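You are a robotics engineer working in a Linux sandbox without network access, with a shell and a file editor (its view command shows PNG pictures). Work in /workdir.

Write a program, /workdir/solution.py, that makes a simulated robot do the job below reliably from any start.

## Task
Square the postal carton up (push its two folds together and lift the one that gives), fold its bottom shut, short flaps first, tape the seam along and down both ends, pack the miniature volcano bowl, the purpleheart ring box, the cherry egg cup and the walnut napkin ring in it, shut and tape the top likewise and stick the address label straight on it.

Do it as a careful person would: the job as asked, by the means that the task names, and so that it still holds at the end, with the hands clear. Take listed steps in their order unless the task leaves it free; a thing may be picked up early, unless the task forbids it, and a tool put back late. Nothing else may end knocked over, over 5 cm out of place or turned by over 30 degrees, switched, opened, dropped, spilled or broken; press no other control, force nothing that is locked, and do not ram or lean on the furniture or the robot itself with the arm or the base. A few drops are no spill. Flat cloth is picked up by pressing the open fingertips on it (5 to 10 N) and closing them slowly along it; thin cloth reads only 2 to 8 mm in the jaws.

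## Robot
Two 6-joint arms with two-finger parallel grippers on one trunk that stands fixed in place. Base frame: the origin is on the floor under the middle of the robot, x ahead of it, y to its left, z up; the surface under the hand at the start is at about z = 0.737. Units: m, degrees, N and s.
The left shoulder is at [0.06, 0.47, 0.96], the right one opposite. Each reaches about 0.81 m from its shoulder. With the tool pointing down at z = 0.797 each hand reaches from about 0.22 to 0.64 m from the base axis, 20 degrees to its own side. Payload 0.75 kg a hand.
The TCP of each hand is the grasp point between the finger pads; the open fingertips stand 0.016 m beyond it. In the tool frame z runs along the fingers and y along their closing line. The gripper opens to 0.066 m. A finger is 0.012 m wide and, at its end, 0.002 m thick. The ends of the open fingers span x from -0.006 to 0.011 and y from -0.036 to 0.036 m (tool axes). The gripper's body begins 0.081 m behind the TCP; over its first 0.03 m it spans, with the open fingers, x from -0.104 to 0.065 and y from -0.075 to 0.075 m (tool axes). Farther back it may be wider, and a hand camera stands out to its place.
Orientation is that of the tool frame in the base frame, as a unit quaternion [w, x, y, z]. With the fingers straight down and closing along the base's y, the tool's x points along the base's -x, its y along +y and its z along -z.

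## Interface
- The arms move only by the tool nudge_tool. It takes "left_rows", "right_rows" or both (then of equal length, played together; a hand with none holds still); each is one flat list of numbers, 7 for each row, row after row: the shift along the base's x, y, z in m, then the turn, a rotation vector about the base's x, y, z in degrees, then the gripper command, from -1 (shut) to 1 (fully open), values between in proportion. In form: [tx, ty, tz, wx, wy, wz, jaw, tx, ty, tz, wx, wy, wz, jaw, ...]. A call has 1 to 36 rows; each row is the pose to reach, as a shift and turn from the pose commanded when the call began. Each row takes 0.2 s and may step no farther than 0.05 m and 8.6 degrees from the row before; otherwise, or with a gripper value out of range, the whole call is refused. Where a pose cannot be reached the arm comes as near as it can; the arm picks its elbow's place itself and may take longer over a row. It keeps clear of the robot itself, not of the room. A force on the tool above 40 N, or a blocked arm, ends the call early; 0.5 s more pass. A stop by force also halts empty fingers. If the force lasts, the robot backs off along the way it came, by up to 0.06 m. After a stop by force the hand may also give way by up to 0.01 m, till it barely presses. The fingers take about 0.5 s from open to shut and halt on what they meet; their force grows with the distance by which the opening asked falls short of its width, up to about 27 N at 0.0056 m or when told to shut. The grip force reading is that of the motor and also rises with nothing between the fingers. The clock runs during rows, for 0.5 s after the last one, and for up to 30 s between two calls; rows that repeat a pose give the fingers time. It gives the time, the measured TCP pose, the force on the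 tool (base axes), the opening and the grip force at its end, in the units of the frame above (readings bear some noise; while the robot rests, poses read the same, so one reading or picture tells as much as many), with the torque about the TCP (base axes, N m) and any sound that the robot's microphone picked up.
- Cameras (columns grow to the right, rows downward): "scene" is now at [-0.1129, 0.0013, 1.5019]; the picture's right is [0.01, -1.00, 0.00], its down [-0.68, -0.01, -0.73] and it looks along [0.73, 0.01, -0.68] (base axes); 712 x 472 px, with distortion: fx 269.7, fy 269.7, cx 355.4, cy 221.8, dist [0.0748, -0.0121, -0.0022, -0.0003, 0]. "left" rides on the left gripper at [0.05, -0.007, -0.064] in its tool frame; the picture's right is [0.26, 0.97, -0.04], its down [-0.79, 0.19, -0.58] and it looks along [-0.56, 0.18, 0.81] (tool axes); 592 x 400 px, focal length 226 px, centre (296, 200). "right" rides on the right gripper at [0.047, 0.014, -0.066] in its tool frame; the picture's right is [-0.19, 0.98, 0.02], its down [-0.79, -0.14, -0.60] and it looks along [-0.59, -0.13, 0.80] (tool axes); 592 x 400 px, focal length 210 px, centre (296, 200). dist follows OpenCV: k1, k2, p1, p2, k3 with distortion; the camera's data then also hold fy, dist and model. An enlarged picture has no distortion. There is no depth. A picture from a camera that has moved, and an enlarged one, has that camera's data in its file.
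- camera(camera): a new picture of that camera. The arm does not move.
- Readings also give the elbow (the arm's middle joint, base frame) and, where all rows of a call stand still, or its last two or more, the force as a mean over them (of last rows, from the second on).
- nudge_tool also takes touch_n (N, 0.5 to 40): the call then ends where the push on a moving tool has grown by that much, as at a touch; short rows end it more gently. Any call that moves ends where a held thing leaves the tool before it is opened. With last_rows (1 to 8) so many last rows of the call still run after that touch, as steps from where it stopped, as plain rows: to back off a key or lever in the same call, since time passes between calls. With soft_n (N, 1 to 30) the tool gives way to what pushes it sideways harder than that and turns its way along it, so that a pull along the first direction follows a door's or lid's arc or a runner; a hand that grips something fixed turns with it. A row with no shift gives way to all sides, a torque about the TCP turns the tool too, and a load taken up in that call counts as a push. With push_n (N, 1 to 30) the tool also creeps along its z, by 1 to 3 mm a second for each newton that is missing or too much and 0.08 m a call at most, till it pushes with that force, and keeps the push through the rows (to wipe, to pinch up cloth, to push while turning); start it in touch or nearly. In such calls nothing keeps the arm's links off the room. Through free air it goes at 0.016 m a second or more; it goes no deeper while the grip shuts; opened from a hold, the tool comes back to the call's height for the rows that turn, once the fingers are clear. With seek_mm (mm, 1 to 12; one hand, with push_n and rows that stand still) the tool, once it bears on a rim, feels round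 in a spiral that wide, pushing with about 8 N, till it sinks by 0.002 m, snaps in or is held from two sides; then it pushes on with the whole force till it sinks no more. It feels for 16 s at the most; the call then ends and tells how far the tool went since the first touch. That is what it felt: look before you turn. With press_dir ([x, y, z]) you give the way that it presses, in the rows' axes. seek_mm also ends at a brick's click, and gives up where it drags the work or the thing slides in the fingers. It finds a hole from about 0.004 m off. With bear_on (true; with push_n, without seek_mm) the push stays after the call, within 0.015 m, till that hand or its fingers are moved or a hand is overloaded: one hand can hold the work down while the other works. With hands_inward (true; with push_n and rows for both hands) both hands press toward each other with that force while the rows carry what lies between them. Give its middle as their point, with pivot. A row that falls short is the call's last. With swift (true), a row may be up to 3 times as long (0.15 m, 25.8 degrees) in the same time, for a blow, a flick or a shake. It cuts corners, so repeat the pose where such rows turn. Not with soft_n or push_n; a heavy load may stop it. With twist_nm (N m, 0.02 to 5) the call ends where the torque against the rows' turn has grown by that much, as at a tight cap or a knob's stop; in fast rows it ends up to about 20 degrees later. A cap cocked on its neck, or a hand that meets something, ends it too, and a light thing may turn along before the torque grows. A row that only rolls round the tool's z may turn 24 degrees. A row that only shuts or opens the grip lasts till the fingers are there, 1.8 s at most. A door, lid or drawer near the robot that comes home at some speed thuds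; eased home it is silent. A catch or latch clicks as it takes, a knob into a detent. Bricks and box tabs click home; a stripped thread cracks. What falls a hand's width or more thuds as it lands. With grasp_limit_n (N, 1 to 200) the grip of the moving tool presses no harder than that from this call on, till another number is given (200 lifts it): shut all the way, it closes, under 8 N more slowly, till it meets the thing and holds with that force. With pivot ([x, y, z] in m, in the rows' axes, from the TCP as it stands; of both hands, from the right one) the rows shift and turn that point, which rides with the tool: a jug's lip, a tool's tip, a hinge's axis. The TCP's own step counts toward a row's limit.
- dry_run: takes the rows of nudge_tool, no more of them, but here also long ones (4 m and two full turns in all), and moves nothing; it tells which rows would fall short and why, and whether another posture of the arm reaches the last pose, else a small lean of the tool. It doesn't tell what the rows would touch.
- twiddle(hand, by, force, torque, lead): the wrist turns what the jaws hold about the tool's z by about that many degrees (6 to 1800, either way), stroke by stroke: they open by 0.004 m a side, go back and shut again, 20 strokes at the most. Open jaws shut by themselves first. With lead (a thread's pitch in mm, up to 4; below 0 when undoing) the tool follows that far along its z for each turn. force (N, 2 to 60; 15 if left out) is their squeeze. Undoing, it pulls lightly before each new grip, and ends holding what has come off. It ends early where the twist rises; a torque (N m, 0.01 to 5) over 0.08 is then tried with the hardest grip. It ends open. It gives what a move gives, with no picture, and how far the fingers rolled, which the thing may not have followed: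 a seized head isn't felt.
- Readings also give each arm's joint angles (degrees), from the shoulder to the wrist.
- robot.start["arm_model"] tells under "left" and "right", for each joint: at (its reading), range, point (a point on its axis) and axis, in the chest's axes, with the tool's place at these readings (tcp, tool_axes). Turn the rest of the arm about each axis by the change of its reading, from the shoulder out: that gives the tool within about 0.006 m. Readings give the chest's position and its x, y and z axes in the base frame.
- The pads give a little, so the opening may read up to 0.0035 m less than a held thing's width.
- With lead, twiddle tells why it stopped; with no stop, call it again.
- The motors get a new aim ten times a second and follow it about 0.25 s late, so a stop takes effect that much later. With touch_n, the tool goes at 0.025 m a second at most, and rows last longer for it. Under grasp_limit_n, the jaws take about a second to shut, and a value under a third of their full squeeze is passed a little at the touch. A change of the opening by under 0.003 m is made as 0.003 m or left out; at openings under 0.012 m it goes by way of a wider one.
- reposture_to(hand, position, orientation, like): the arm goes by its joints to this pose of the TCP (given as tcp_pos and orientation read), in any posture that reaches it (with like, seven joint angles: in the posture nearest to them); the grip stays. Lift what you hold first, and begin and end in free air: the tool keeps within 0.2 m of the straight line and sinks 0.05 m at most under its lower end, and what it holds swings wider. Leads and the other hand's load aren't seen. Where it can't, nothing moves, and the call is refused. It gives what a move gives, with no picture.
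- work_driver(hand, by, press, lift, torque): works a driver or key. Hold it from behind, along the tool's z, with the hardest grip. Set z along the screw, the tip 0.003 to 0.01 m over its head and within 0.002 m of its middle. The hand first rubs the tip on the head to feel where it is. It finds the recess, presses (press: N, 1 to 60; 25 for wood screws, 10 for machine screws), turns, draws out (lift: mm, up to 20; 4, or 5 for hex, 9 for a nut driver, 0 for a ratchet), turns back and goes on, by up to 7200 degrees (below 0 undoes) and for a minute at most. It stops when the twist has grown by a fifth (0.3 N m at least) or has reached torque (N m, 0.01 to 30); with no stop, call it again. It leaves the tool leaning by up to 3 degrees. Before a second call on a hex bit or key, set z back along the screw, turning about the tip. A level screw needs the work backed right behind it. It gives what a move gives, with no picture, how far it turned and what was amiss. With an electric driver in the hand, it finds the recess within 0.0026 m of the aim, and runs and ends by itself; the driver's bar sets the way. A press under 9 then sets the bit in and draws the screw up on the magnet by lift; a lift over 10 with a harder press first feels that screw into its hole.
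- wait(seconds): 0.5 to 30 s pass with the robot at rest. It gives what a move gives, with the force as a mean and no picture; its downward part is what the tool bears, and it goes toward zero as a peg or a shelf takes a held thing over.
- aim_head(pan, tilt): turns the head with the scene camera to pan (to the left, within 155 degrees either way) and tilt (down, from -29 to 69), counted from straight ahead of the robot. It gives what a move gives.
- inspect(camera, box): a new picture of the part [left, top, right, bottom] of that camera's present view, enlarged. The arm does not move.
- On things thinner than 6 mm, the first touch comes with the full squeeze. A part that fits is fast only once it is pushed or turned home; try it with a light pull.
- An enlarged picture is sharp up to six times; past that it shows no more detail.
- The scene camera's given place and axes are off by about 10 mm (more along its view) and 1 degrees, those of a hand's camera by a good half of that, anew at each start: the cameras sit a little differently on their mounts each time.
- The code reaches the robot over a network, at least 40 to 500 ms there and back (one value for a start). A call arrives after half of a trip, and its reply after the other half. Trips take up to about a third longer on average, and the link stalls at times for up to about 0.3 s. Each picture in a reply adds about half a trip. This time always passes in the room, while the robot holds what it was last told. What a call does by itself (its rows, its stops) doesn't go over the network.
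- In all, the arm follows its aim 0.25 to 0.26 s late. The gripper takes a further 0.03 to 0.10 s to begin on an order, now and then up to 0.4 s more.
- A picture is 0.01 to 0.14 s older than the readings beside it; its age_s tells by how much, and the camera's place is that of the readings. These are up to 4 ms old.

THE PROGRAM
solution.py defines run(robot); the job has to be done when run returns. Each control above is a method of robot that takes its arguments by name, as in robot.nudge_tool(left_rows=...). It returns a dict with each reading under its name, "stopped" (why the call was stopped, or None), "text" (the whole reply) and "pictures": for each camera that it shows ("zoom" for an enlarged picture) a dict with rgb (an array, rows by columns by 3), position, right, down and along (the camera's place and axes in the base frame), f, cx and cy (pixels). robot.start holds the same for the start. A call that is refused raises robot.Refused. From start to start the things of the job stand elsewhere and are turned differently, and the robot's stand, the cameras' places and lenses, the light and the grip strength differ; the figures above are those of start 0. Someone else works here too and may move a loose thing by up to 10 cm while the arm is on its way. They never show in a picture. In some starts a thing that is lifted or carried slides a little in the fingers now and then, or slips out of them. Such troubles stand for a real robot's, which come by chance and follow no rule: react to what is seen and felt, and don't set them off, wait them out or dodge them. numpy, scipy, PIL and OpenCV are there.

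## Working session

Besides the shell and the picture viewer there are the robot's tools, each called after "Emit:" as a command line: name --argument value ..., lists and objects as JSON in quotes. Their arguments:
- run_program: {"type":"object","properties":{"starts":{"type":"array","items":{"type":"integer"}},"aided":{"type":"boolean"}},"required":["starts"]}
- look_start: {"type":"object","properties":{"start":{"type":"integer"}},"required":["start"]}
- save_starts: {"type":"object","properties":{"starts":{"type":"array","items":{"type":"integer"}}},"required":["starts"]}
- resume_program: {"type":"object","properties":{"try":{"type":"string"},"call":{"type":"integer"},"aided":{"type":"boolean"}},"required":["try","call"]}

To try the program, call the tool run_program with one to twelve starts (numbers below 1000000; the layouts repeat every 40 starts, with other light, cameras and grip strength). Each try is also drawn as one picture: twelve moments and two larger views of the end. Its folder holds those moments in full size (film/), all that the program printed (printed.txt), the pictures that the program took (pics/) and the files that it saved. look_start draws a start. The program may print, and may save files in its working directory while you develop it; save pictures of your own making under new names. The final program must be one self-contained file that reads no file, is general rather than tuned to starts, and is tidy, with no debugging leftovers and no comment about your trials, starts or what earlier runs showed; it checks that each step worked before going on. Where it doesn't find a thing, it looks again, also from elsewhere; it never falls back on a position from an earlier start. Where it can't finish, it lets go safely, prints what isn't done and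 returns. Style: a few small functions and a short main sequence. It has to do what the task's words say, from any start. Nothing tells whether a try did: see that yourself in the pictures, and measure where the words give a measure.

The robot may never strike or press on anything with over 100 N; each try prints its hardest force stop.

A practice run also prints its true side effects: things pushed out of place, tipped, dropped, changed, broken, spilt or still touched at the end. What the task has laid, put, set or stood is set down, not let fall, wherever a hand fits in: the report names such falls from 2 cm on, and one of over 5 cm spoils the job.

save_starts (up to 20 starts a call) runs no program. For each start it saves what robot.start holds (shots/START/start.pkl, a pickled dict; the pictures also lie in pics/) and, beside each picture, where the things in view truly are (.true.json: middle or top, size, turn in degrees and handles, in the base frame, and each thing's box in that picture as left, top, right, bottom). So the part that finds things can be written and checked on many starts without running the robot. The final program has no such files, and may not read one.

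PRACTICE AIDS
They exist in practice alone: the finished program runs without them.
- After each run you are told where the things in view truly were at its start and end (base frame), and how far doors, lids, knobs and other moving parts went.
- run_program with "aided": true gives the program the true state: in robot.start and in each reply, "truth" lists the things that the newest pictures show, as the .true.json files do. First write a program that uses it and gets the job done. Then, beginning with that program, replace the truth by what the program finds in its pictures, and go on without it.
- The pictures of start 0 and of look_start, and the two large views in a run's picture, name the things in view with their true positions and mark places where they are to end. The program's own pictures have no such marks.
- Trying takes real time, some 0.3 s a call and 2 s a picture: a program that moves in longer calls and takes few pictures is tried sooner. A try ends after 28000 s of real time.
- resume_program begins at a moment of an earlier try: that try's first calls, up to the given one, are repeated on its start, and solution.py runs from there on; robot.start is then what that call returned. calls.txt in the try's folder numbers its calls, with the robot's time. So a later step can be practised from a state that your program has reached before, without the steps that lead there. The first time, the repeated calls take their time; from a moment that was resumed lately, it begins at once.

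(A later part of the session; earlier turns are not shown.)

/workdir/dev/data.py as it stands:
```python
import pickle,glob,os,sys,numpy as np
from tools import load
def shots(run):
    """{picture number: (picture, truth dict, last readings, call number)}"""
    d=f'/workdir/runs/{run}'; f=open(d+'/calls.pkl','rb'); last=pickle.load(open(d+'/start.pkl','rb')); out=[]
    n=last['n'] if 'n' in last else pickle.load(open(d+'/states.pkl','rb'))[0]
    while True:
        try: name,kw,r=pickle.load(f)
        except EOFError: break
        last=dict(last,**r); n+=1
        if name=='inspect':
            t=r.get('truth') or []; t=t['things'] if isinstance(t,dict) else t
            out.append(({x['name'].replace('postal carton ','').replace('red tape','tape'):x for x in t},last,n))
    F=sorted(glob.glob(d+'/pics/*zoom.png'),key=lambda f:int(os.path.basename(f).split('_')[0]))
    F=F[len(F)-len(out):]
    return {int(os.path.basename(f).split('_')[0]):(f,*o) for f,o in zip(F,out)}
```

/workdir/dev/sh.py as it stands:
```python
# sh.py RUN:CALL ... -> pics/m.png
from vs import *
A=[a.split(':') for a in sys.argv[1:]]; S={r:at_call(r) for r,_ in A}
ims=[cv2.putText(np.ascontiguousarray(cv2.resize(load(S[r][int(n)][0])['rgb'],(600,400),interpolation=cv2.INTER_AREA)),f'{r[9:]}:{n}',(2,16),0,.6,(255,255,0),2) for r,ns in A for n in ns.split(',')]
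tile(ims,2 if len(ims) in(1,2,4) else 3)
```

```bash
cd /workdir && cat src/a_core.py src/b_plan.py
```

```text
"""Square a postal carton up, shut and tape its bottom, pack it, shut and tape its top, and label it."""
import re
from collections import namedtuple
from contextlib import suppress
from functools import partial
from itertools import islice, product, takewhile

import cv2
import numpy as np
from numpy.linalg import norm
from scipy.optimize import least_squares
from scipy.spatial import ConvexHull
from scipy.spatial.transform import Rotation as Rot

X, Y, Z = np.eye(3)
SIDE = {"left": 1.0, "right": -1.0}


class Failed(Exception):
    """A step of the job could not be done."""


def unit(v):
    v = np.asarray(v, float)
    return v / norm(v)


def turn(axis, degrees):
    return Rot.from_rotvec(unit(axis) * np.radians(degrees)).as_matrix()


def rotvec(R):
    return np.degrees(Rot.from_matrix(R).as_rotvec())


def tool_axes(along, camera_side):
    """Tool orientation with the fingers along one vector and the camera toward the other."""
    z = unit(along)
    x = unit(camera_side - z * (z @ camera_side))
    return np.column_stack([x, np.cross(z, x), z])


DOWN = tool_axes(-Z, -X)
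UPPER, FORE, HAND, KINK = 0.306, 0.300, 0.200, 11.3


def joints(side, p, R):
    """Joint angles that put the TCP at this pose, or None if it is out of reach."""
    w = p - HAND * R[:, 2] - np.array([0.06, 0.47 * SIDE[side], 0.96])
    r, d = np.hypot(w[0], w[1]), norm(w)
    if d > UPPER + FORE - 1e-3:
        return None
    yaw = np.degrees(np.arctan2(w[1], w[0]))
    bend = np.degrees(np.arccos((d * d - UPPER ** 2 - FORE ** 2) / (2 * UPPER * FORE)))
    lean = np.degrees(np.arctan2(r, w[2]) - np.arccos((d * d + UPPER ** 2 - FORE ** 2) / (2 * UPPER * d)))
    F = turn(Z, yaw) @ turn(Y, lean + bend - 90)
    M = F.T @ R @ np.array([[0, 0, -1], [0, 1, 0], [1, 0, 0.]])
    a, b, c = Rot.from_matrix(M).as_euler("XYX", degrees=True)
    s = -SIDE[side]
    return np.array([s * yaw, lean - KINK, 0, bend + KINK, s * a, b, s * c])


def tool_pose(side, q):
    """Pose of the TCP at these joint angles."""
    s = -SIDE[side]
    upper = turn(Z, s * q[0]) @ turn(Y, q[1] + KINK)
    fore = upper @ turn(Y, q[3] - KINK - 90)
    R = fore @ Rot.from_euler("XYX", [s * q[4], q[5], s * q[6]], degrees=True).as_matrix() @ np.array([[0, 0, 1], [0, 1, 0], [-1, 0, 0.]])
    return np.array([0.06, 0.47 * SIDE[side], 0.96]) + UPPER * upper[:, 2] + FORE * fore[:, 0] + HAND * R[:, 2], R


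LOW = np.array([-175, -104, -999, 2, -175, -105, -175.])
HIGH = np.array([175, 70, 999, 178, 175, 126, 175.])
STIFFNESS = np.array([72, 210, 1, 210, 65, 100, 7.])
SAG = np.array([0, 2.2, 0, 2.0, 4.0, 2.0, 0])
FRICTION = np.array([0.25, 0.03, 0, 0.38, 0.2, 0.1, 0.35])
LOAD_FRICTION = np.array([0, 1.15, 0, 0.3, 0.5, 0.3, 0])
OPEN, SHUT, NO_PUSH = 1.0, -1.0, np.zeros(3)
Pose = namedtuple("Pose", "p R jaw push", defaults=(None, None, None, NO_PUSH))
Tool = namedtuple("Tool", "tip centre weight")
FINGERS = Tool(0.016 * Z, 0 * Z, 0.0)


def tip_at(point, R, jaw=None, push=NO_PUSH):
    """The pose that puts the fingertips at a point, pushing with a force."""
    return Pose(point - 0.016 * R[:, 2], R, jaw, push)


def margin(q):
    """Degrees left to the nearest joint limit."""
    return -99.0 if q is None else float(min((q - LOW).min(), (HIGH - q).min()))


def blend(R0, R1, t):
    return Rot.from_rotvec(np.radians(rotvec(R1 @ R0.T)) * t).as_matrix() @ R0


def strides(a, b, step, swing):
    """How many rows it takes from one pose to another."""
    return max(1, int(np.ceil(max(norm(b.p - a.p) / step, norm(rotvec(b.R @ a.R.T)) / swing, norm(b.push - a.push) / 3))))


def between(a, b, count):
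    return [Pose(a.p + (b.p - a.p) * t, blend(a.R, b.R, t), b.jaw, a.push + (b.push - a.push) * t)
            for t in np.arange(1, count + 1) / count]


class Arm:
    """One arm: where its hand is, the pose wanted of it, and the pose commanded to get there."""
    tool, error = FINGERS, np.zeros(10)

    def __init__(self, side, rig):
        self.side, self.rig, self.trim = side, rig, np.zeros((2, 7))
        self.read(rig.robot.start)
        self.rest(OPEN)

    def move(self, *poses, **options):
        self.rig.move(*({self: pose} for pose in poses), **options)

    def swing(self, pose):
        self.rig.swing(**{self.side: pose})

    def pose(self, q):
        """The true pose at these joint readings. The arm's error is an offset for each joint and a shift of its shoulder."""
        p, R = tool_pose(self.side, q + self.error[:7])
        return Pose(p + self.error[7:], R)

    def angles(self, pose):
        q = joints(self.side, pose.p - self.error[7:], pose.R)
        return None if q is None else q - self.error[:7]

    def read(self, reply):
        s = self.side
        if s + "_tcp_pos" in reply:
            p, self.q, self.force = (np.array(reply[s + key], float) for key in ("_tcp_pos", "_joint angles", "_contact_force"))
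            self.told, self.gap = Pose(p, Rot.from_quat(np.roll(reply[s + "_orientation"], -1)).as_matrix()), reply[s + "_finger_gap"]
            true, (p, R) = self.pose(self.q), tool_pose(s, self.q)
            self.p, self.R = self.told.p + true.p - p, true.R @ R.T @ self.told.R
            self.tip = self.p + 0.016 * self.R[:, 2]

    def command(self, pose):
        """The pose to command next so that the soft, sticky joints come to rest at the wanted one."""
        q = self.angles(pose)
        if q is None:
            return pose
        nudged = [self.pose(q + 0.01 * e) for e in np.eye(7)]
        tip, mass, load = (np.degrees([n.p - pose.p + (n.R - pose.R) @ point for n in nudged]) / 0.01
                           for point in (self.tool.tip, -0.11 * Z, self.tool.centre))
        strain = np.degrees((tip @ pose.push + load[:, 2] * self.tool.weight) / STIFFNESS)
        self.way, self.last = np.clip(self.way + (q + 0.2 * strain - self.last) / 0.15, -1, 1), q + 0.2 * strain
        q = q + strain + SAG * mass[:, 2] + (FRICTION + LOAD_FRICTION * np.abs(mass[:, 2])) * self.way
        return Pose(*tool_pose(self.side, np.clip(q + (self.trim * self.shares()).sum(0), LOW + 0.3, HIGH - 0.3)), pose.jaw)

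    def shares(self):
        return np.array([1 + self.way, 1 - self.way]) / 2

    def rest(self, jaw):
        """Aim at the pose that the arm is in."""
        self.goal, self.way, self.last = Pose(self.p, self.R, jaw), np.zeros(7), self.angles(self)
        self.last = self.q if self.last is None else self.last
        self.sent = self.command(self.goal)

    def learn(self):
        """After a move in free air, what is missing corrects later moves, mostly those the same way."""
        wanted, got = self.angles(self.goal), self.angles(self)
        if wanted is not None and got is not None and abs(got[5]) > 12:
            self.trim = np.clip(self.trim + np.clip(wanted - got, -1, 1) * (0.25 + 0.5 * self.shares()), -2.5, 2.5)


class Rig:
    """The robot with its two arms."""

    def __init__(self, robot):
        self.robot = robot
        self.left, self.right = self.arms = Arm("left", self), Arm("right", self)

    def call(self, name, **arguments):
        reply = getattr(self.robot, name)(**arguments)
        self.left.read(reply)
        self.right.read(reply)
        return reply

    def move(self, *stops, step=0.03, swing=7.0, hold=0, free=False, **options):
        """Straight lines through stops, each a pose for both hands or a dict with that of one."""
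        rows = {}
        for stop in stops:
            stop = stop if isinstance(stop, dict) else dict(zip(self.arms, stop))
            count = max(strides(rows.setdefault(arm, [arm.goal])[-1], pose, step, swing) for arm, pose in stop.items())
            for arm, pose in stop.items():
                rows[arm] += between(rows[arm][-1], pose, count)
        self.play({arm: r[1:] + r[-1:] * hold for arm, r in rows.items()}, free, options)

    def swing(self, left=None, right=None):
        """Through free air joint by joint, over whatever is in the way."""
        ways = {arm: free_way(arm, pose, self.solids()) for arm, pose in zip(self.arms, (left, right))
                if pose and (strides(pose, arm.goal, 0.001, 1) > 1 or pose.jaw not in (None, arm.goal.jaw))}
        if ways:
            count = max(map(len, ways.values()))
            self.play({arm: way + way[-1:] * (count - len(way)) for arm, way in ways.items()}, True, {})

    def play(self, poses, free, options):
        rows = {arm: [(arm.goal, arm.sent)] for arm in poses}
        commands = {arm: [arm.command(pose) for pose in poses[arm]] for arm in poses}
        for i in range(len(next(iter(poses.values())))):
            count = max(strides(rows[arm][-1][1], commands[arm][i], 0.049, 8.4) for arm in poses)
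            for arm in poses:
                rows[arm] += [(poses[arm][i], c) for c in between(rows[arm][-1][1], commands[arm][i], count)]
        rows = {arm: r[1:] for arm, r in rows.items()}
        while all(rows.values()):
            count = min(len(list(takewhile(lambda row: norm(rotvec(row[1].R @ arm.sent.R.T)) < 140, r[:36])))
                        for arm, r in rows.items())
            reply = self.call("nudge_tool", **options, **{
                arm.side + "_rows": [float(v) for _, c in r[:count] for v in (*(c.p - arm.sent.p), *rotvec(c.R @ arm.sent.R.T), c.jaw)]
                for arm, r in rows.items()})
            slip = re.search(r"stopped in row (\d+).*left the tool", reply["text"])
            count = min(count, int(slip[1])) if slip else count
            for arm, r in rows.items():
                arm.goal, arm.sent = r[count - 1]
                rows[arm] = r[count:]
            if reply["stopped"] or "out of reach" in reply["text"]:
                for arm in rows if slip else self.arms:
                    self.stay(arm)
                if not slip or any(arm.goal.jaw == SHUT and arm.gap < 0.001 for arm in rows):
                    raise Failed("a thing slipped from the hand" if slip else "a move was cut short")
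                return self.play({arm: [pose for pose, _ in r] for arm, r in rows.items()}, False, options)
        for arm in rows if free else ():
            if norm(arm.p - poses[arm][-1].p) > 0.022:
                log('  !! resync', arm.side, fmt(1000 * (arm.p - arm.goal.p)))  # dbg
                self.stay(arm)
                arm.move(poses[arm][-1])
            arm.learn()

    def stay(self, arm):
        """After a move that was cut short, aim at the pose that the arm has got to."""
        arm.rest(arm.goal.jaw)
        c = arm.sent
        try:
            self.call("reposture_to", hand=arm.side, position=c.p.tolist(), like=arm.q.tolist(),
                      orientation=np.roll(Rot.from_matrix(c.R).as_quat(), 1).tolist())
        except self.robot.Refused:
            arm.sent = arm.told._replace(jaw=c.jaw)


Solid = namedtuple("Solid", "centre along half round top")
PLATFORM = Solid(np.zeros(3), X, (0.165, 0.7), 0.0, 0.835)
TABLE = Solid(np.zeros(3), X, (2, 2), 0.0, 0.75)
TABLE_BACK = Solid(np.array([0.89, 0, 0]), X, (0.2, 1), 0.0, 1.01)
FINGER = np.array([(x * s, y, z, r) for s in (1, -1) for x, y, z, r in (
    (4, 1, 14, 2), (7, 4, 0, 4.5), (9, 7, -15, 7.5), (11, 12, -35, 12), (13, 12, -58, 13))]) / 1000
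BODY = np.array([(0, y, z, 18) for y in range(-60, 61, 30) for z in (-89, -118)] + [
    (0, 0, -150, 35), (0, 0, -195, 38), (-42, 0, -125, 18), (-88, 0, -120, 26), (52, 0, -78, 12)]) / 1000


def heading(degrees):
    return turn(Z, degrees) @ X


def bearing(v):
    return np.degrees(np.arctan2(v[1], v[0]))


def slope(u, degrees):
    """The direction that rises from a level one by so many degrees."""
    return np.cos(np.radians(degrees)) * u + np.sin(np.radians(degrees)) * Z


def axes(along):
    """Level axes: along, to its left, and up."""
    return np.array([[along[0], -along[1], 0], [along[1], along[0], 0], [0, 0, 1]])


def balls(pose):
    """The hand as a set of balls: their centres and radii."""
    finger = FINGER + [0, (pose.jaw + 1) * 0.0165, 0, 0]
    both = np.vstack([finger, finger * [1, -1, 1, 1], BODY])
    return pose.p + both[:, :3] @ pose.R.T, both[:, 3]


def distance(points, solid):
    """How far points are from an upright block with rounded corners."""
    d = np.abs((points - solid.centre) @ axes(solid.along))[..., :2] - solid.half
    side = norm(np.maximum(d, 0), axis=-1) + np.minimum(d.max(-1), 0) - solid.round
    over = points[..., 2] - solid.top
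    return np.hypot(np.maximum(side, 0), np.maximum(over, 0)) + np.minimum(np.maximum(side, over), 0)


def clearance(pose, solids):
    centres, radii = balls(pose)
    return min(((distance(centres, solid) - radii).min() for solid in solids), default=1)


def ease(arm, poses, solids=()):
    """Above 0 if the arm reaches these poses and touches nothing; 1 with room to spare."""
    worst = 1.0
    for pose in poses:
        q = arm.angles(pose)
        if margin(q) < 0:
            return -9.0
        worst = min(worst, margin(q) / 10, (q[3] - 18) / 20, (q[5] - 15) / 12, (165 - abs(q[4])) / 15,
                    (clearance(pose, [PLATFORM]) - 0.011) / 0.005, clearance(pose, solids) / 0.015)
    return worst


def shifted(pose, by):
    return pose._replace(p=pose.p + by)


def above(pose, height=0.08):
    return shifted(pose, height * Z)._replace(push=NO_PUSH)


def moved(pose, R, about, to):
    """A pose that rides on a thing which turns about a point and takes that point to another."""
    return pose._replace(p=to + R @ (pose.p - about), R=R @ pose.R, push=R @ pose.push)


def finger_at(point, R, side, push=NO_PUSH, gap=0.066):
    """The pose that puts the tip of one open finger, that toward a side, at a point."""
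    return tip_at(point - gap / 2 * R[:, 1] * np.sign(R[:, 1] @ side), R, gap / 0.033 - 1, push)


def gap(a, b):
    """The level gap from the outline of one block to another block."""
    edge = np.linspace(-1, 1, 13)
    outline = np.array([(*p, 0) for t in edge for s in (-1, 1) for p in ((t, s), (s, t))]) * [*a.half, 0]
    return distance(a.centre + outline @ axes(a.along).T, b._replace(top=9)).min() - a.round


def bounds(parts, yaw):
    """The upright block around some parts."""
    points = corners(parts) @ turn(Z, yaw)
    low, high = points.min(0), points.max(0)
    half = (high - low)[:2] / 2
    radius = half.min() if parts[0].shape[1] > 4 else 0.0
    return Solid(turn(Z, yaw) @ (*low[:2] + half, low[2]), heading(yaw), half - radius, radius, high[2])


def free_way(arm, pose, solids):
    """The rows that take an arm to a pose by its joints, with the shoulder raised as far as the room asks."""
    q, jaw, solids = arm.angles(pose), arm.goal.jaw if pose.jaw is None else pose.jaw, [PLATFORM, TABLE, *solids]
    if margin(q) < 0:
        raise Failed(f"a place is out of the {arm.side} arm's reach")

    def leg(a, b):
        poses = [arm.pose(angles) for angles in np.linspace(a, b, 9)]
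        count = max(strides(*pair, 0.04 / 8, 7.5 / 8) for pair in zip(poses, poses[1:]))
        return [arm.pose(angles)._replace(jaw=jaw) for angles in np.linspace(a, b, count + 1)[1:]]
    ends, ways = [(end.p, clearance(end, solids)) for end in (arm.goal, pose._replace(jaw=jaw))], []
    for lifts in sorted(product((0, 7, 15, 25), repeat=2), key=sum):
        stops = [arm.q, *(np.array([arm.q, q]) - np.outer(lifts, np.eye(7)[1])), q]
        way = [row for a, b in zip(stops, stops[1:]) if norm(a - b) > 0 for row in leg(a, b)] or [pose._replace(jaw=jaw)]
        lack = max(min(0.035, *(room + 0.15 * norm(row.p - p) for p, room in ends)) - clearance(row, solids) for row in way)
        if lack < 0.004:
            return way
        ways.append((lack + sum(lifts) / 5000, way))
    log('  !! tight swing', arm.side, round(1000 * min(w[0] for w in ways)))  # dbg
    return min(ways, key=lambda way: way[0])[1]


def feel_down(arm, depth=0.02):
    """Lower a hand bit by bit until it bears on something; gives how far it went."""
    before, start = arm.force[2], arm.goal.p[2]
    while arm.force[2] < max(before, 0) + 5 and arm.goal.p[2] > start - depth:
        arm.move(shifted(arm.goal, -0.0025 * Z))
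    return start - arm.goal.p[2]
```

```bash
cd /workdir && cat src/c_vision.py
```

```text
class View:
    """A camera, set right by a shift and a turn. Pixels are complex numbers: column + 1j * row."""

    def __init__(self, picture, error):
        self.f, self.middle, self.size = picture["f"], picture["cx"] + 1j * picture["cy"], np.array(picture["rgb"].shape[1::-1])
        self.given = picture["position"], np.column_stack([picture[k] for k in ("right", "down", "along")])
        self.correct(error)

    def correct(self, error):
        self.error, self.eye, self.axes = error, self.given[0] + error[:3], Rot.from_rotvec(error[3:]).as_matrix() @ self.given[1]
        return self

    def pixel(self, points):
        d = (points - self.eye) @ self.axes
        return self.middle + self.f * (d[..., 0] + 1j * d[..., 1]) / np.maximum(d[..., 2], 0.01)

    def hull(self, points):
        pixels = self.pixel(points)
        return cv2.convexHull(np.int32(np.c_[pixels.real, pixels.imag].round()))


class Shot(View):
    """A picture with its tones (brightness, redness, yellowness) and the doubled directions of its edges."""

    def __init__(self, picture, error):
        super().__init__(picture, error)
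        self.rgb = picture["rgb"]  # dbg
        light = np.log(cv2.GaussianBlur(np.float32(picture["rgb"]), (0, 0), 1) + 8)
        self.tone = light @ np.float32([[1 / 3, 1, 0.5], [1 / 3, -1, 0.5], [1 / 3, 0, -1]])
        edges = (cv2.Sobel(self.tone, -1, 1, 0) + 1j * cv2.Sobel(self.tone, -1, 0, 1)) ** 2
        edges = (edges / (np.median(np.abs(edges), (0, 1)) + 1e-6)).sum(-1)
        self.edges = np.float32(np.dstack([edges.real, edges.imag]) / (np.abs(edges) + 30)[..., None])

    def keep_white(self):
        """Keep only the edges around what is whitest."""
        white = cv2.morphologyEx(self.tone[..., 0] - self.tone[..., 2], cv2.MORPH_CLOSE, np.ones((15, 15)))
        self.edges *= cv2.morphologyEx(np.uint8(white > np.percentile(white, 98) - 0.3), cv2.MORPH_GRADIENT, np.ones((9, 9)))[..., None]

    def blank(self, parts):
        """Drop the edges that belong to a known thing."""
        hull = self.hull(corners(parts))
        cv2.polylines(cv2.fillConvexPoly(self.edges, hull, 0), [hull], True, 0, 4)

    def matcher(self, parts, blur, hiders=()):
        """A function that tells, for sets of these parts' corners, how well their outline lies on the picture's edges."""
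        a, b, t = outline(parts, self, max(3, 1.5 * blur), hiders)
        field = cv2.GaussianBlur(self.edges, (0, 0), blur)

        def match(points):
            pixels = np.complex64(self.pixel(points))
            d = pixels[:, b] - pixels[:, a] + np.float32(1e-6)
            return -(sample(field, pixels[:, a] + t * d).view(np.complex64)[..., 0] * d.conj() / d).real.mean(-1)
        return match if len(t) else lambda points: np.zeros(len(points))

    def match(self, parts, blur=1, hiders=()):
        return self.matcher(parts, blur, hiders)(corners(parts)[None])[0]


def sample(image, pixels):
    return cv2.remap(image, np.float32(pixels.real), np.float32(pixels.imag), cv2.INTER_LINEAR)


def block(centre, edges):
    """A part is a convex body between two rings of corners. This one has three edge vectors."""
    return centre + np.array([[(-1, -1, s), (1, -1, s), (1, 1, s), (-1, 1, s)] for s in (-1, 1)]) @ np.array(edges) / 2


def turned(*profiles, at=(0, 0, 0)):
    """Round upright parts, each from the radius and height of its lower and its upper rim."""
    ring = np.array([heading(a) for a in range(0, 360, 15)])
    return [at + np.array([r0 * ring + h0 * Z, r1 * ring + h1 * Z]) for r0, h0, r1, h1 in profiles]


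def corners(parts):
    return np.concatenate(parts, None).reshape(-1, 3)


def hidden(points, eye, part):
    planes = ConvexHull(part.reshape(-1, 3)).equations
    near, far = (p @ planes[:, :3].T + planes[:, 3] + 1e-4 for p in (eye, points))
    t = near / (near - far + 1e-12)
    return np.where(near > far, t, 0).max(-1) < np.minimum(np.where(near < far, t, 1).min(-1), 1)


def outline(parts, view, spacing, hiders):
    """Points on the visible edges of parts, each as the numbers of two corners and its share of the way between them."""
    points, lines, first = corners(parts), [], 0
    for low, high in parts:
        k = np.arange(len(low))
        facing = (np.cross(np.roll(low, -1, 0) - low, high - low) * (view.eye - low)).sum(-1) > 0
        sides, rim = k[(facing != np.roll(facing, 1)) | (len(k) == 4)], np.c_[k, np.roll(k, -1)]
        lines.append(first + np.vstack([rim, rim + len(k), np.c_[sides, sides + len(k)]]))
        first += 2 * len(k)
    lines = np.vstack(lines)
    ends = np.r_[0, np.cumsum(np.abs(np.diff(view.pixel(points)[lines])))]
    t, line = np.modf(np.interp(np.arange(0.5, ends[-1], spacing), ends, range(len(ends))))
    a, b = lines[line.astype(int)].T
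    points = points[a] + t[:, None] * (points[b] - points[a])
    seen = ~np.any([hidden(points, view.eye, part) for part in (*parts, *hiders)], 0)
    return a[seen], b[seen], np.float32(t[seen])


def fit(shot, model, guess, spread, blurs=(8, 4, 2, 1), hiders=()):
    """The best match of a model with a picture, and the model's numbers for it, about so far from a guess."""
    best, scatter, random = np.array(guess, float), 0, np.random.default_rng(0)
    for blur in blurs:
        parts = model(*best)
        match, points = shot.matcher(parts, blur, hiders), corners(parts)
        slopes = np.array([corners(model(*best + step)) - points for step in np.diag(spread) / 20]) * 20
        mean, scatter = np.zeros(len(best)), scatter + np.eye(len(best)) * (blur / blurs[0]) ** 2
        for _ in range(4):
            trials = random.multivariate_normal(mean, scatter, 100 * len(best))
            doubt = 0.002 / blur * ((trials + (best - guess) / spread) ** 2).sum(1)
            elite = trials[np.argsort(doubt - match(points + np.tensordot(trials, slopes, 1)))[:6 * len(best)]]
            mean, scatter = elite.mean(0), 1.5 * np.cov(elite.T)
        best += mean * spread
    return shot.match(model(*best), 1, hiders), best


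def best_of(scored):
    return max(scored, key=lambda pair: pair[0])


def search(shot, thing, area, turns):
    """The best match of a thing anywhere in an area, turned by up to so many degrees either way, and the thing there."""
    size = norm(corners(thing.shape(*thing.place[3:]))[:, :2], axis=1).max()
    grain, found = 0.002 + size / 70, []
    tiles = np.ceil(np.ptp(area, axis=1) / (0.12 + 1.3 * size)).astype(int)
    tile, blur, stride = np.ptp(area, axis=1) / tiles, grain * shot.f / norm(shot.eye - (*np.mean(area, 1), thing.table)), 200 * grain / size
    shifts = np.array(list(product(*(np.arange(-side / 2, side / 2, 1.4 * grain) for side in tile), [0])))
    for i, j, yaw in product(*map(range, tiles), np.arange(-turns, turns + 1, stride)):
        place = np.r_[np.min(area, 1) + tile * (i + 0.5, j + 0.5), thing.place[2] + yaw, thing.place[3:]]
        parts = thing.model(*place)
        matches = shot.matcher(parts, blur)(corners(parts) + shifts[:, None])
        place[:2] += shifts[matches.argmax(), :2]
        found.append((matches.max(), *place))
    spread = (grain, grain, stride / 2, *thing.spread[3:])
    match, place = best_of(fit(shot, thing.model, guess[1:], spread, (blur, (blur + 1) / 2, 1)) for guess in sorted(found)[-5:])
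    return match, thing._replace(place=place)
```

```bash
cd /workdir && cat src/d_things.py src/i_job.py
```

```text
LONG, SHORT, WALL, FLAP, BOARD = 0.21, 0.15, 0.101, 0.075, 0.004
LEVEL = (90, 90, 90, 90)
LYING, UPRIGHT, ON_END = np.eye(3), turn(X, 90), turn(Y, 90) @ turn(X, 90)
LABEL, FEEDER = np.array([0.114, 0.076, 0.0003]), 0.075
CUP, RING, CASE, BOWL = ITEMS = "egg cup", "napkin ring", "ring box", "volcano bowl"
Kind = namedtuple("Kind", "area turns parts_mm")
KINDS = {
    "carton": Kind(((0.24, 0.62), (-0.38, 0.14)), 90, None),
    "tape gun": Kind(((0.3, 0.64), (-0.64, -0.22)), 90, [
        *turned((54, 5, 54, 53), (37, 52, 37, 53.2), (14, 53, 14, 58), at=(37, 9, 0)), *turned((12, 5, 12, 55), at=(140, -50, 0)),
        block((107, -11.7, 29), [(46, -87.5, 0), (0.3, 0, 0), (0, 0, 48)]), block((-87, -17, 29), np.diag((125, 20, 31))),
        np.array([[(-38, -32, z), (140, -54, z), (70, 23, z), (-38, 23, z)] for z in (0.4, 3.4)])]),
    "label feeder": Kind(((0.42, 0.68), (-0.12, 0.36)), 70, [
        block(1000 * FEEDER * Z, np.diag(1000 * LABEL)), block((31, 0, 36), np.diag((108, 119, 72)))]),
    "screw rack": Kind(((0.32, 0.6), (0.1, 0.5)), 90, [
        block((0, 0, 14), np.diag((240, 60, 28))), block((100, 0, 102), np.diag((14, 70, 14)))]),
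    CUP: Kind(((0.22, 0.68), (-0.2, 0.4)), 0, turned((19, 0, 19, 1.5), (19.5, 22, 23, 40.5), (20.5, 39, 20.5, 40.7))),
    RING: Kind(((0.22, 0.68), (-0.2, 0.4)), 0, turned((23, 0, 24.5, 8.5), (24, 24, 23.5, 31), (17, 30, 17, 31.2))),
    CASE: Kind(((0.22, 0.68), (-0.2, 0.4)), 0, turned((22.5, 0, 22.5, 28.5), (6, 37, 6, 37.5))),
    BOWL: Kind(((0.22, 0.68), (-0.2, 0.4)), 90, [turned((12, 0, 21, 12))[0] * (1.3, 1, 1), *turned((13, 12.2, 4.5, 21))])}


def rigid_shape(name, size=1.0):
    return [part * size / 1000 for part in KINDS[name].parts_mm]


def carton_shape(stance, base, shut, angle, *flaps):
    """Each wall with its two flaps. The carton's own axes run along its front wall, toward the flaps that move, and to the back.

    Shut flaps span the whole end, since tape hides their seam."""
    end, parts = slope(X, angle), []
    for k, (along, middle) in enumerate(((X, -SHORT * end), (end, LONG * X), (-X, SHORT * end), (-end, -LONG * X))):
        out = np.cross(Y, along)
        middle, (length, height) = (middle + BOARD * out) / 2, (SHORT, WALL - 2 * BOARD) if k % 2 else (LONG, WALL)
        parts.append(block(middle, (length * along, height * Y, BOARD * out)))
        for side, fold, whole in ((Y, np.radians(flaps[k]), shut), (-Y, 0, base)):
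            flap = -2 * middle if whole else FLAP * (side * np.cos(fold) - out * np.sin(fold))
            parts.append(block(middle + (height * side + flap) / 2, ((length - 0.006) * along, flap, BOARD * unit(np.cross(along, flap)))))
    parts = np.array(parts) @ stance.T
    return parts - parts[..., 2].min() * Z


def placed(parts, pose):
    return [part @ pose.R.T + pose.p for part in parts]


class Thing(namedtuple("Thing", "shape table place spread")):
    """Something on the table. Its place is x, y, yaw and the numbers of its shape; each is unsure by its spread."""

    def model(self, x, y, yaw, *own):
        return placed(self.shape(*own), Pose((x, y, self.table), turn(Z, yaw)))

    parts = property(lambda self: self.model(*self.place))
    solid = property(lambda self: bounds(self.parts, self.place[2]))
    pose = property(lambda self: Pose(np.array([*self.place[:2], self.table]), turn(Z, self.place[2])))


class Carton(namedtuple("Carton", "centre yaw angle stance flaps base", defaults=(2, LYING, (0, 0, 0, 0), False))):
    """The angle is that of its walls. Upright, its flaps are the left, far, right and near one; base: those below are shut."""
    axes = property(lambda self: turn(Z, self.yaw) @ self.stance)
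    upright = property(lambda self: self.stance[2, 1] > 0.5)
    seam = property(lambda self: heading(self.yaw))
    left = property(lambda self: heading(self.yaw + 90))
    rim = property(lambda self: self.centre + (WALL / 2 - 0.003) * Z)
    lid = property(lambda self: self.centre + (WALL + BOARD) / 2 * Z)


PARK = Pose(np.array([0.3, 0.45, 1.03]), DOWN), Pose(np.array([0.4, -0.45, 1.12]), DOWN)


class Worker(Rig):
    """The robot with what it has seen."""
    gun_out = pressed = False

    def __init__(self, robot):
        super().__init__(robot)
        self.table, self.things, self.matches, self.carton, self.hoped, self.attempt = 0.74, {}, {}, None, [], 0
        self.call("aim_head", pan=-10, tilt=52)
        self.head = self.view("scene")

    def view(self, camera):
        view = View(self.call("camera", camera=camera)["pictures"][camera], np.zeros(6))
        if camera in SIDE:
            arm = getattr(self, camera)
            R = arm.R @ arm.told.R.T
            view.correct(np.r_[arm.p + R @ (view.eye - arm.told.p) - view.eye, np.radians(rotvec(R))])
        return view

    def look(self, points, border, camera="scene"):
        """An enlarged picture of some points, with a border in metres."""
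        view = self.head if camera == "scene" else self.view(camera)
        pixels = view.pixel(np.reshape(points, (-1, 1, 3)) + border * np.vstack([view.axes.T, -view.axes.T]))
        box = np.clip([(pixels.real.min(), pixels.imag.min()), (pixels.real.max(), pixels.imag.max())], 0, view.size - 1)
        return Shot(self.call("inspect", camera=camera, box=[int(v) for v in box.flat])["pictures"]["zoom"], view.error)

    def look_for(self, name, points, border, camera="scene"):
        shot = self.look(points, border, camera)
        for other in self.things.keys() - {name} if name in ITEMS else ():
            shot.blank(self.things[other].parts)
        return shot

    def look_closely(self, name, guesses):
        shot = self.look_for(name, np.vstack([corners(guess.parts) for guess in guesses]), 0.07 if name in ITEMS else 0.04)
        match, place, guess = best_of((*fit(shot, guess.model, guess.place, guess.spread), guess) for guess in guesses)
        if name == "carton" and guess.spread[-1] > 1:
            for k, doubt in zip(range(4, 8), 2 * (0.018, 0.005)):
                place[k] = max((place[k], *range(-20, 111, 10)), key=lambda fold: shot.match(
                    guess.model(*place[:k], fold, *place[k + 1:]), 3) - doubt * (fold != place[k]))
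            match, place = fit(shot, guess.model, place, np.divide(guess.spread, 2), (4, 2, 1))
        return match, guess._replace(place=place)

    def see(self, name, guesses=None):
        """Look at a thing where it should be; failing that, search for it with the head and then with a hand's camera."""
        guesses, (area, turns, _) = guesses or [self.things[name]], KINDS[name]
        known, best = guesses if name in self.matches else [], self.matches.get(name, 0)
        turns = 30 if known and name == "carton" else turns
        match, thing = self.look_closely(name, known) if known else (0, None)
        if match <= 0.72 * best:
            log('  search', name, f'{match:.2f} {best:.2f}')  # dbg
            side, ground = "left" if sum(area[1]) > 0 else "right", list(product(*area, [self.table]))
            least, best = 0.17 if name == "carton" else 0.28, 0.8 * best
            for camera in ("scene", side):
                self.swing(*PARK)
                if camera == side:
                    self.swing(**{side: Pose(np.array([0.28, 0.2 * SIDE[side], 1.1]), DOWN)})
                shot = self.look_for(name, ground, 0.04 if name in ITEMS else 0.13, camera)
                self.swing(*PARK)
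                match, thing = self.look_closely(name, [*known, best_of(search(shot, guess, area, turns) for guess in guesses)[1]])
                known = [thing]
                if match > max(least, 0.6 * best):
                    break
            if match <= least:
                raise Failed(f"the {name} was not found")
        seen(self, name, thing, match)  # dbg
        self.things[name], self.matches[name] = thing, max(match, best)
        return thing

    def approach(self, name, left=None, right=None):
        """Take the hands near a thing and see that it is still there."""
        before = corners(self.things[name].parts)
        self.swing(left, right)
        shifts = corners(self.see(name).parts) - before
        if norm(shifts.mean(0)) > 0.007 or name not in ITEMS and np.abs(shifts).max() > 0.015:
            raise Failed(f"the {name} was moved")
        self.swing(left, right)

    def solids(self, *without):
        """The things seen on the table, and its crowded back and left end, as blocks."""
        found = [TABLE_BACK]
        for name, thing in self.things.items():
            if name not in without:
                found += [thing.solid] if name in (*ITEMS, "carton") else [bounds([part], thing.place[2]) for part in thing.parts]
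            if name == "screw rack":
                found.append(Solid(thing.pose.p + 0.17 * thing.pose.R[:, 1], thing.pose.R[:, 0], (0.2, 0.12), 0.0, self.table + 0.07))
        return found


def lying(fold, yaw, angle=2):
    """The carton lying on its front wall, with its left fold at a point of the table."""
    return Carton(fold + (LONG * heading(yaw) + SHORT * slope(heading(yaw), angle)) / 2 + BOARD * Z, yaw, angle)


def left_fold(carton):
    return carton.centre - lying(np.zeros(3), carton.yaw, carton.angle).centre


def as_carton(thing):
    (stance, base, _), (yaw, angle, *flaps) = thing.shape.args, thing.place[2:]
    return Carton(corners(thing.parts[::3]).mean(0), yaw, max(angle, 1), stance, flaps, base)


def as_thing(carton, table):
    shut = norm(np.subtract(carton.flaps, LEVEL)) < 1
    return Thing(partial(carton_shape, carton.stance, carton.base, shut), table, (*carton.centre[:2], carton.yaw, carton.angle, *carton.flaps),
                 (0.012, 0.012, 5, min(5, carton.angle / 3), *4 * [6 if carton.upright and not shut else 0.01]))


def see_carton(g, *cartons):
    """Look which of these states the carton is in, and just how."""
    g.swing(*PARK)
    g.carton = as_carton(g.see("carton", [as_thing(carton, g.table) for carton in cartons]))
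    return g.carton


WEDGE = np.array([(3.1 + s * (5.5 + d / 4), y, 16.3 - d) for d in (0, 10, 26) for y in (0.3 + d / 26, 2.3 + 0.31 * d) for s in (1, -1)]) / 1000
SHOWN = np.array([[(0.3, 0.2, 0.9), (0.42, 0.18, 0.89), (0.44, -0.06, 0.9), (0.29, -0.08, 0.89), (0.3, 0.05, 0.97)],
                  [(0.3, -0.36, 0.9), (0.46, -0.3, 0.9), (0.44, -0.08, 0.9), (0.3, 0.05, 0.89), (0.3, -0.15, 0.97)]])
USUAL_ERRORS = np.r_[3 * [0.008], 3 * [0.015], 2 * [0.7, 0.6, 0, 0.7, 2.5, 2, 2.5, 0.004, 0.004, 0.003]]


def showing_poses(g, arm, point, random):
    """Poses of all kinds in which the head sees both open fingertips at a point."""
    for R in Rot.from_quat(random.normal(size=(3000, 4))).as_matrix():
        pose, (across, _, along) = tip_at(point, R, OPEN), np.abs(unit(g.head.eye - point) @ R)
        if across > 0.45 and along < 0.7 and ease(arm, [pose], [TABLE._replace(top=0.86), TABLE_BACK]) > 0.8 and abs(arm.angles(pose)[4]) < 110:
            yield pose


def fingertips(arm, before, shot):
    """The pixels of the open fingertips that have come into a picture, each with its place on the hand."""
    change = shot.tone - before.tone
    dark = np.median(shot.tone[change[..., 0] < np.percentile(change[..., 0], 3)], 0)
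    finger = np.sign(norm(change, axis=-1) - np.maximum(0.25, norm(shot.tone - dark, axis=-1))) * (norm(before.tone - dark, axis=-1) > 0.35)
    wedges, matches = [(WEDGE + arm.gap / 2 * Y) * (1, s, 1) for s in (1, -1)], []
    for wedge in wedges:
        end, whole = (cv2.fillConvexPoly(np.zeros_like(finger), shot.hull(arm.p + part @ arm.R.T), 1) for part in (wedge[:8], wedge))
        shape = (2 * whole - 1) * cv2.dilate(end, np.ones((19, 19)))
        matches.append(cv2.matchTemplate(np.pad(finger, 120), shape, cv2.TM_CCORR) / (np.abs(shape).sum() + 1))
    for wedge, own, other in zip(wedges, matches, matches[::-1]):
        (x, y), tip = cv2.minMaxLoc(own + cv2.dilate(other, np.ones((31, 31))))[3], wedge[:4].mean(0)
        if own[y, x] > 0.72:
            yield shot.pixel(arm.p + arm.R @ tip) + complex(x - 120, y - 120), tip


def calibrate(g):
    """Set the head's camera and both arms right by the sight of the fingertips."""
    sights, random = [], np.random.default_rng(0)
    for arm, points in zip(g.arms, SHOWN):
        g.swing(*PARK)
        for point, before in [(point, g.look(point, 0.075)) for point in points]:
            for pose in islice(showing_poses(g, arm, point, random), 3):
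                arm.swing(pose)
                shot = g.look(point, 0.075)
                sights += [(arm, arm.q, before, *found) for found in fingertips(arm, before, shot)]

    def misses(errors):
        eye, g.left.error, g.right.error = np.split(errors * USUAL_ERRORS, (6, 16))
        d = np.array([(view.correct(eye).pixel(*placed([tip], arm.pose(q))) - pixel) / view.f for arm, q, view, pixel, tip in sights])
        return np.r_[1000 * d.real, 1000 * d.imag, errors]
    errors = least_squares(misses, least_squares(misses, np.zeros(26), loss="soft_l1").x, loss="cauchy", f_scale=2).x
    r = np.abs(misses(errors)[:-26])  # dbg
    eye, g.left.error, g.right.error = np.split(errors * USUAL_ERRORS, (6, 16))
    g.head.correct(eye)
    log('calib', len(sights), f'{np.median(r):.2f} {np.percentile(r, 90):.1f} |', fmt(eye * 1000), *('| ' + fmt(a.error * np.r_[7 * [10], 3 * [1000]]) for a in g.arms))  # dbg


def near_edge(g):
    """The line, as x for y, at which the head sees the dark floor give way to the table."""
    y, lines = np.linspace(-0.05, 0.3, 80), list(product(np.arange(-0.16, 0.17, 0.02), np.arange(0.19, 0.33, 0.003)))
    points = np.array([np.c_[np.polyval(line, y), y, 0 * y + g.table] for line in lines])
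    shot = g.look(points[:, ::79], 0.03)
    far, near = (sample(shot.tone, shot.pixel(points + shift * X)) for shift in (0.004, -0.004))
    return lines[(far - near).sum((1, 2)).argmax()]


def find_one(g, names):
    """Search for the first of some things. Items look alike from afar, so a close look tells which one it has found."""
    def guess(name, place):
        own = (1,) if name in ITEMS else ()
        return [Thing(partial(rigid_shape, name), g.table, (*place[:3], *own), (0.005, 0.005, 5, *np.multiply(own, 0.04)))]
    place = g.see(names[0], guess(names[0], (0, 0, 0))).place
    if names[0] in ITEMS and names[1:]:
        del g.things[names[0]], g.matches[names[0]]
        match, thing, name = best_of((*g.look_closely(name, guess(name, place)), name) for name in names)
        g.things[name], g.matches[name] = thing, match


def find_flat(g):
    """The flat carton. The table's edge can pass for that of a flap, but only the true place is of one colour all over."""
    flat = see_carton(g, Carton(np.zeros(3), -90), Carton(np.zeros(3), 90))
    shot, face = g.look(flat.centre, 0.25), np.array([list(product(np.linspace(-0.16, 0.16, 30), np.linspace(-0.11, 0.11, 20), [0]))])

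    def mottle(centre):
        colours = sample(shot.tone, shot.pixel(centre + face @ flat.axes.T))[0, :, 1:]
        return np.abs(colours - np.median(colours, 0)).mean() * (1 + 8 * norm(centre - flat.centre))
    return flat._replace(centre=min((flat.centre + s * FLAP * flat.left for s in (0, -1, 1)), key=mottle))


def survey(g):
    """Find the table's height by a touch on the flat carton, and then every thing."""
    calibrate(g)
    flat = find_flat(g)
    touch = tip_at(flat.centre + 0.03 * Z, tool_axes(slope(heading(40), -80), -X), SHUT)
    g.right.swing(above(touch, 0.04))
    g.right.move(touch, free=True)
    feel_down(g.right, 0.05)
    g.table = g.right.tip[2] - 0.0132
    g.right.move(above(touch, 0.04))
    g.swing(*(pose._replace(jaw=OPEN) for pose in PARK))
    see_carton(g, flat)
    while missing := [name for name in KINDS if name not in g.things]:
        find_one(g, missing)
    g.gun_home, g.edge = g.things["tape gun"].pose, near_edge(g)
    log('table edge', fmt(V(np.polyval(g.edge, 0.1) * 1000, g.edge[0] * 57)))  # dbg


def lift_clear(arm, height):
    """Draw a hand back and take it up; by the shoulder alone where that is out of reach."""
    way = [above(shifted(arm.goal, -0.035 * arm.R[:, 2]), up) for up in (0.005, height - 0.02)]
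    arm.move(*way if ease(arm, way) > -0.5 else [arm.pose(arm.q - 15 * np.eye(7)[1])._replace(jaw=arm.goal.jaw)], step=0.015)


def let_go(g):
    """Put down what the hands hold and take them clear."""
    trouble = Failed, g.robot.Refused
    if g.right.tool.weight and g.right.gap > 0.012:
        with suppress(*trouble):
            lift_clear(g.right, np.clip(1.1 - g.right.p[2], 0.09, 0.14))
        with suppress(*trouble):
            put_gun(g)
    for arm in g.arms:
        arm.tool = FINGERS
        with suppress(*trouble):
            g.call("wait", seconds=1)
            if arm.goal.jaw == SHUT and arm.gap > 0.001:
                feel_down(arm, 0.25)
            arm.move(Pose(arm.p, arm.R, min(OPEN, (arm.gap + 0.012) / 0.033 - 1)), hold=2, grasp_limit_n=200)
            lift_clear(arm, np.clip(1 - arm.p[2], 0.04, 0.2))


def until(g, step, done):
    """Take a step, and again as long as a look shows that it is not done."""
    reason = "it did not work"
    for g.attempt in range(6):
        g.hoped = []
        begin(g, step)  # dbg
        try:
            centre_box(g)
            step(g)
        except (Failed, g.robot.Refused) as trouble:
            reason = trouble
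            note(g, f'FAILED {trouble} @{traceback.extract_tb(trouble.__traceback__)[1].lineno}')  # dbg
            let_go(g)
        see_carton(g, *g.hoped, g.carton)
        with suppress(Failed):
            if done(g):
                return
    raise Failed(reason)


def shutting(end):
    return [(f"folding the short {end} flaps", fold_short_flaps, lambda g: min(g.carton.flaps[1::2]) > 82 - 5 * g.attempt),
            (f"folding the long {end} flaps", fold_long_flaps, lambda g: min(g.carton.flaps[::2]) > 35),
            (f"taping the {end}", tape, taped)]


JOB = [("squaring the carton up", square_up, lambda g: g.carton.angle > 75),
       ("standing it on end", stand, lambda g: g.carton.upright),
       *shutting("bottom"),
       ("turning it over", tip_over, lambda g: g.carton.upright and g.carton.base),
       ("spreading the top flaps", spread_flaps, lambda g: max(g.carton.flaps[::2]) < 15 * g.attempt - 6),
       *((f"packing thing {k}", pack_one, lambda g, k=k: len(unpacked(g)) <= 4 - k) for k in (1, 2, 3, 4)),
       *shutting("top"),
       ("laying the label on", lay_label, lambda g: see_label(g)[0] > 0.3),
       ("pressing it on straight", press_label, labelled),
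       ("putting the tape gun back", tidy_up, lambda g: not g.gun_out)]


def run(robot):
    g, to_do = Worker(robot), list(JOB)
    try:
        survey(g)
        while to_do:
            until(g, *to_do[0][1:])
            del to_do[0]
        print("The carton is packed, taped and labelled.")
    except Exception as trouble:
        let_go(g)
        print(f"Stopped, as {trouble}. Not done: " + "; ".join(name for name, _, _ in to_do))
```

```bash
cd /workdir/dev && OMP_NUM_THREADS=1 python3 sh.py 111_start232:288,295,296,319,334 && grep -n "^ *29[0-5]\b" ../runs/111_start232/log.txt | cut -c1-250; ls ../runs/111_start232/ | head -20; cat vs.py | head -40
```

```text
75:  295 0.18 held 125 56 139 rot 38 -4 -6 e 107 32 151
calls.pkl
calls.txt
film
film.png
log.txt
pics
printed.txt
solution.py
start.pkl
states.pkl
import os,glob,sys
sys.path.insert(0,'/workdir/dev'); os.makedirs('/tmp/vs',exist_ok=True); os.chdir('/tmp/vs')
exec(''.join(open(f).read() for f in sorted(glob.glob('/workdir/src/?_*.py'))+['/workdir/dev/hooks.py']))
from data import shots as _shots
from tools import load,save
def shots(run): return {k:(F,{_name(t['name']):t for t in tr.values()},r,n) for k,(F,tr,r,n) in _shots(run).items()}
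def at_call(run): return {v[3]:v for v in shots(run).values()}
src=open('/workdir/dev/vt.py').read(); exec(src[src.index('def fmt'):src.index('N={')])
def arm_of(side,r): return Arm(side,types.SimpleNamespace(robot=types.SimpleNamespace(start=r)))
def state(run,n=10**9):
    global _G
    f=open(f'/workdir/runs/{run}/states.pkl','rb'); S={}
    while True:
        try: k,b=pickle.load(f); S[k]=b
        except EOFError: break
    _G=g=_Worker.__new__(_Worker); g.__dict__.update(_Un(io.BytesIO(S[max([k for k in S if k<=n] or [min(S)])])).load()); return g
def calls(run):
    f=open(f'/workdir/runs/{run}/calls.pkl','rb'); n=pickle.load(open(f'/workdir/runs/{run}/start.pkl','rb'))['n']; C={}
    while True:
        try: n+=1; C[n]=pickle.load(f)
        except EOFError: return C
```

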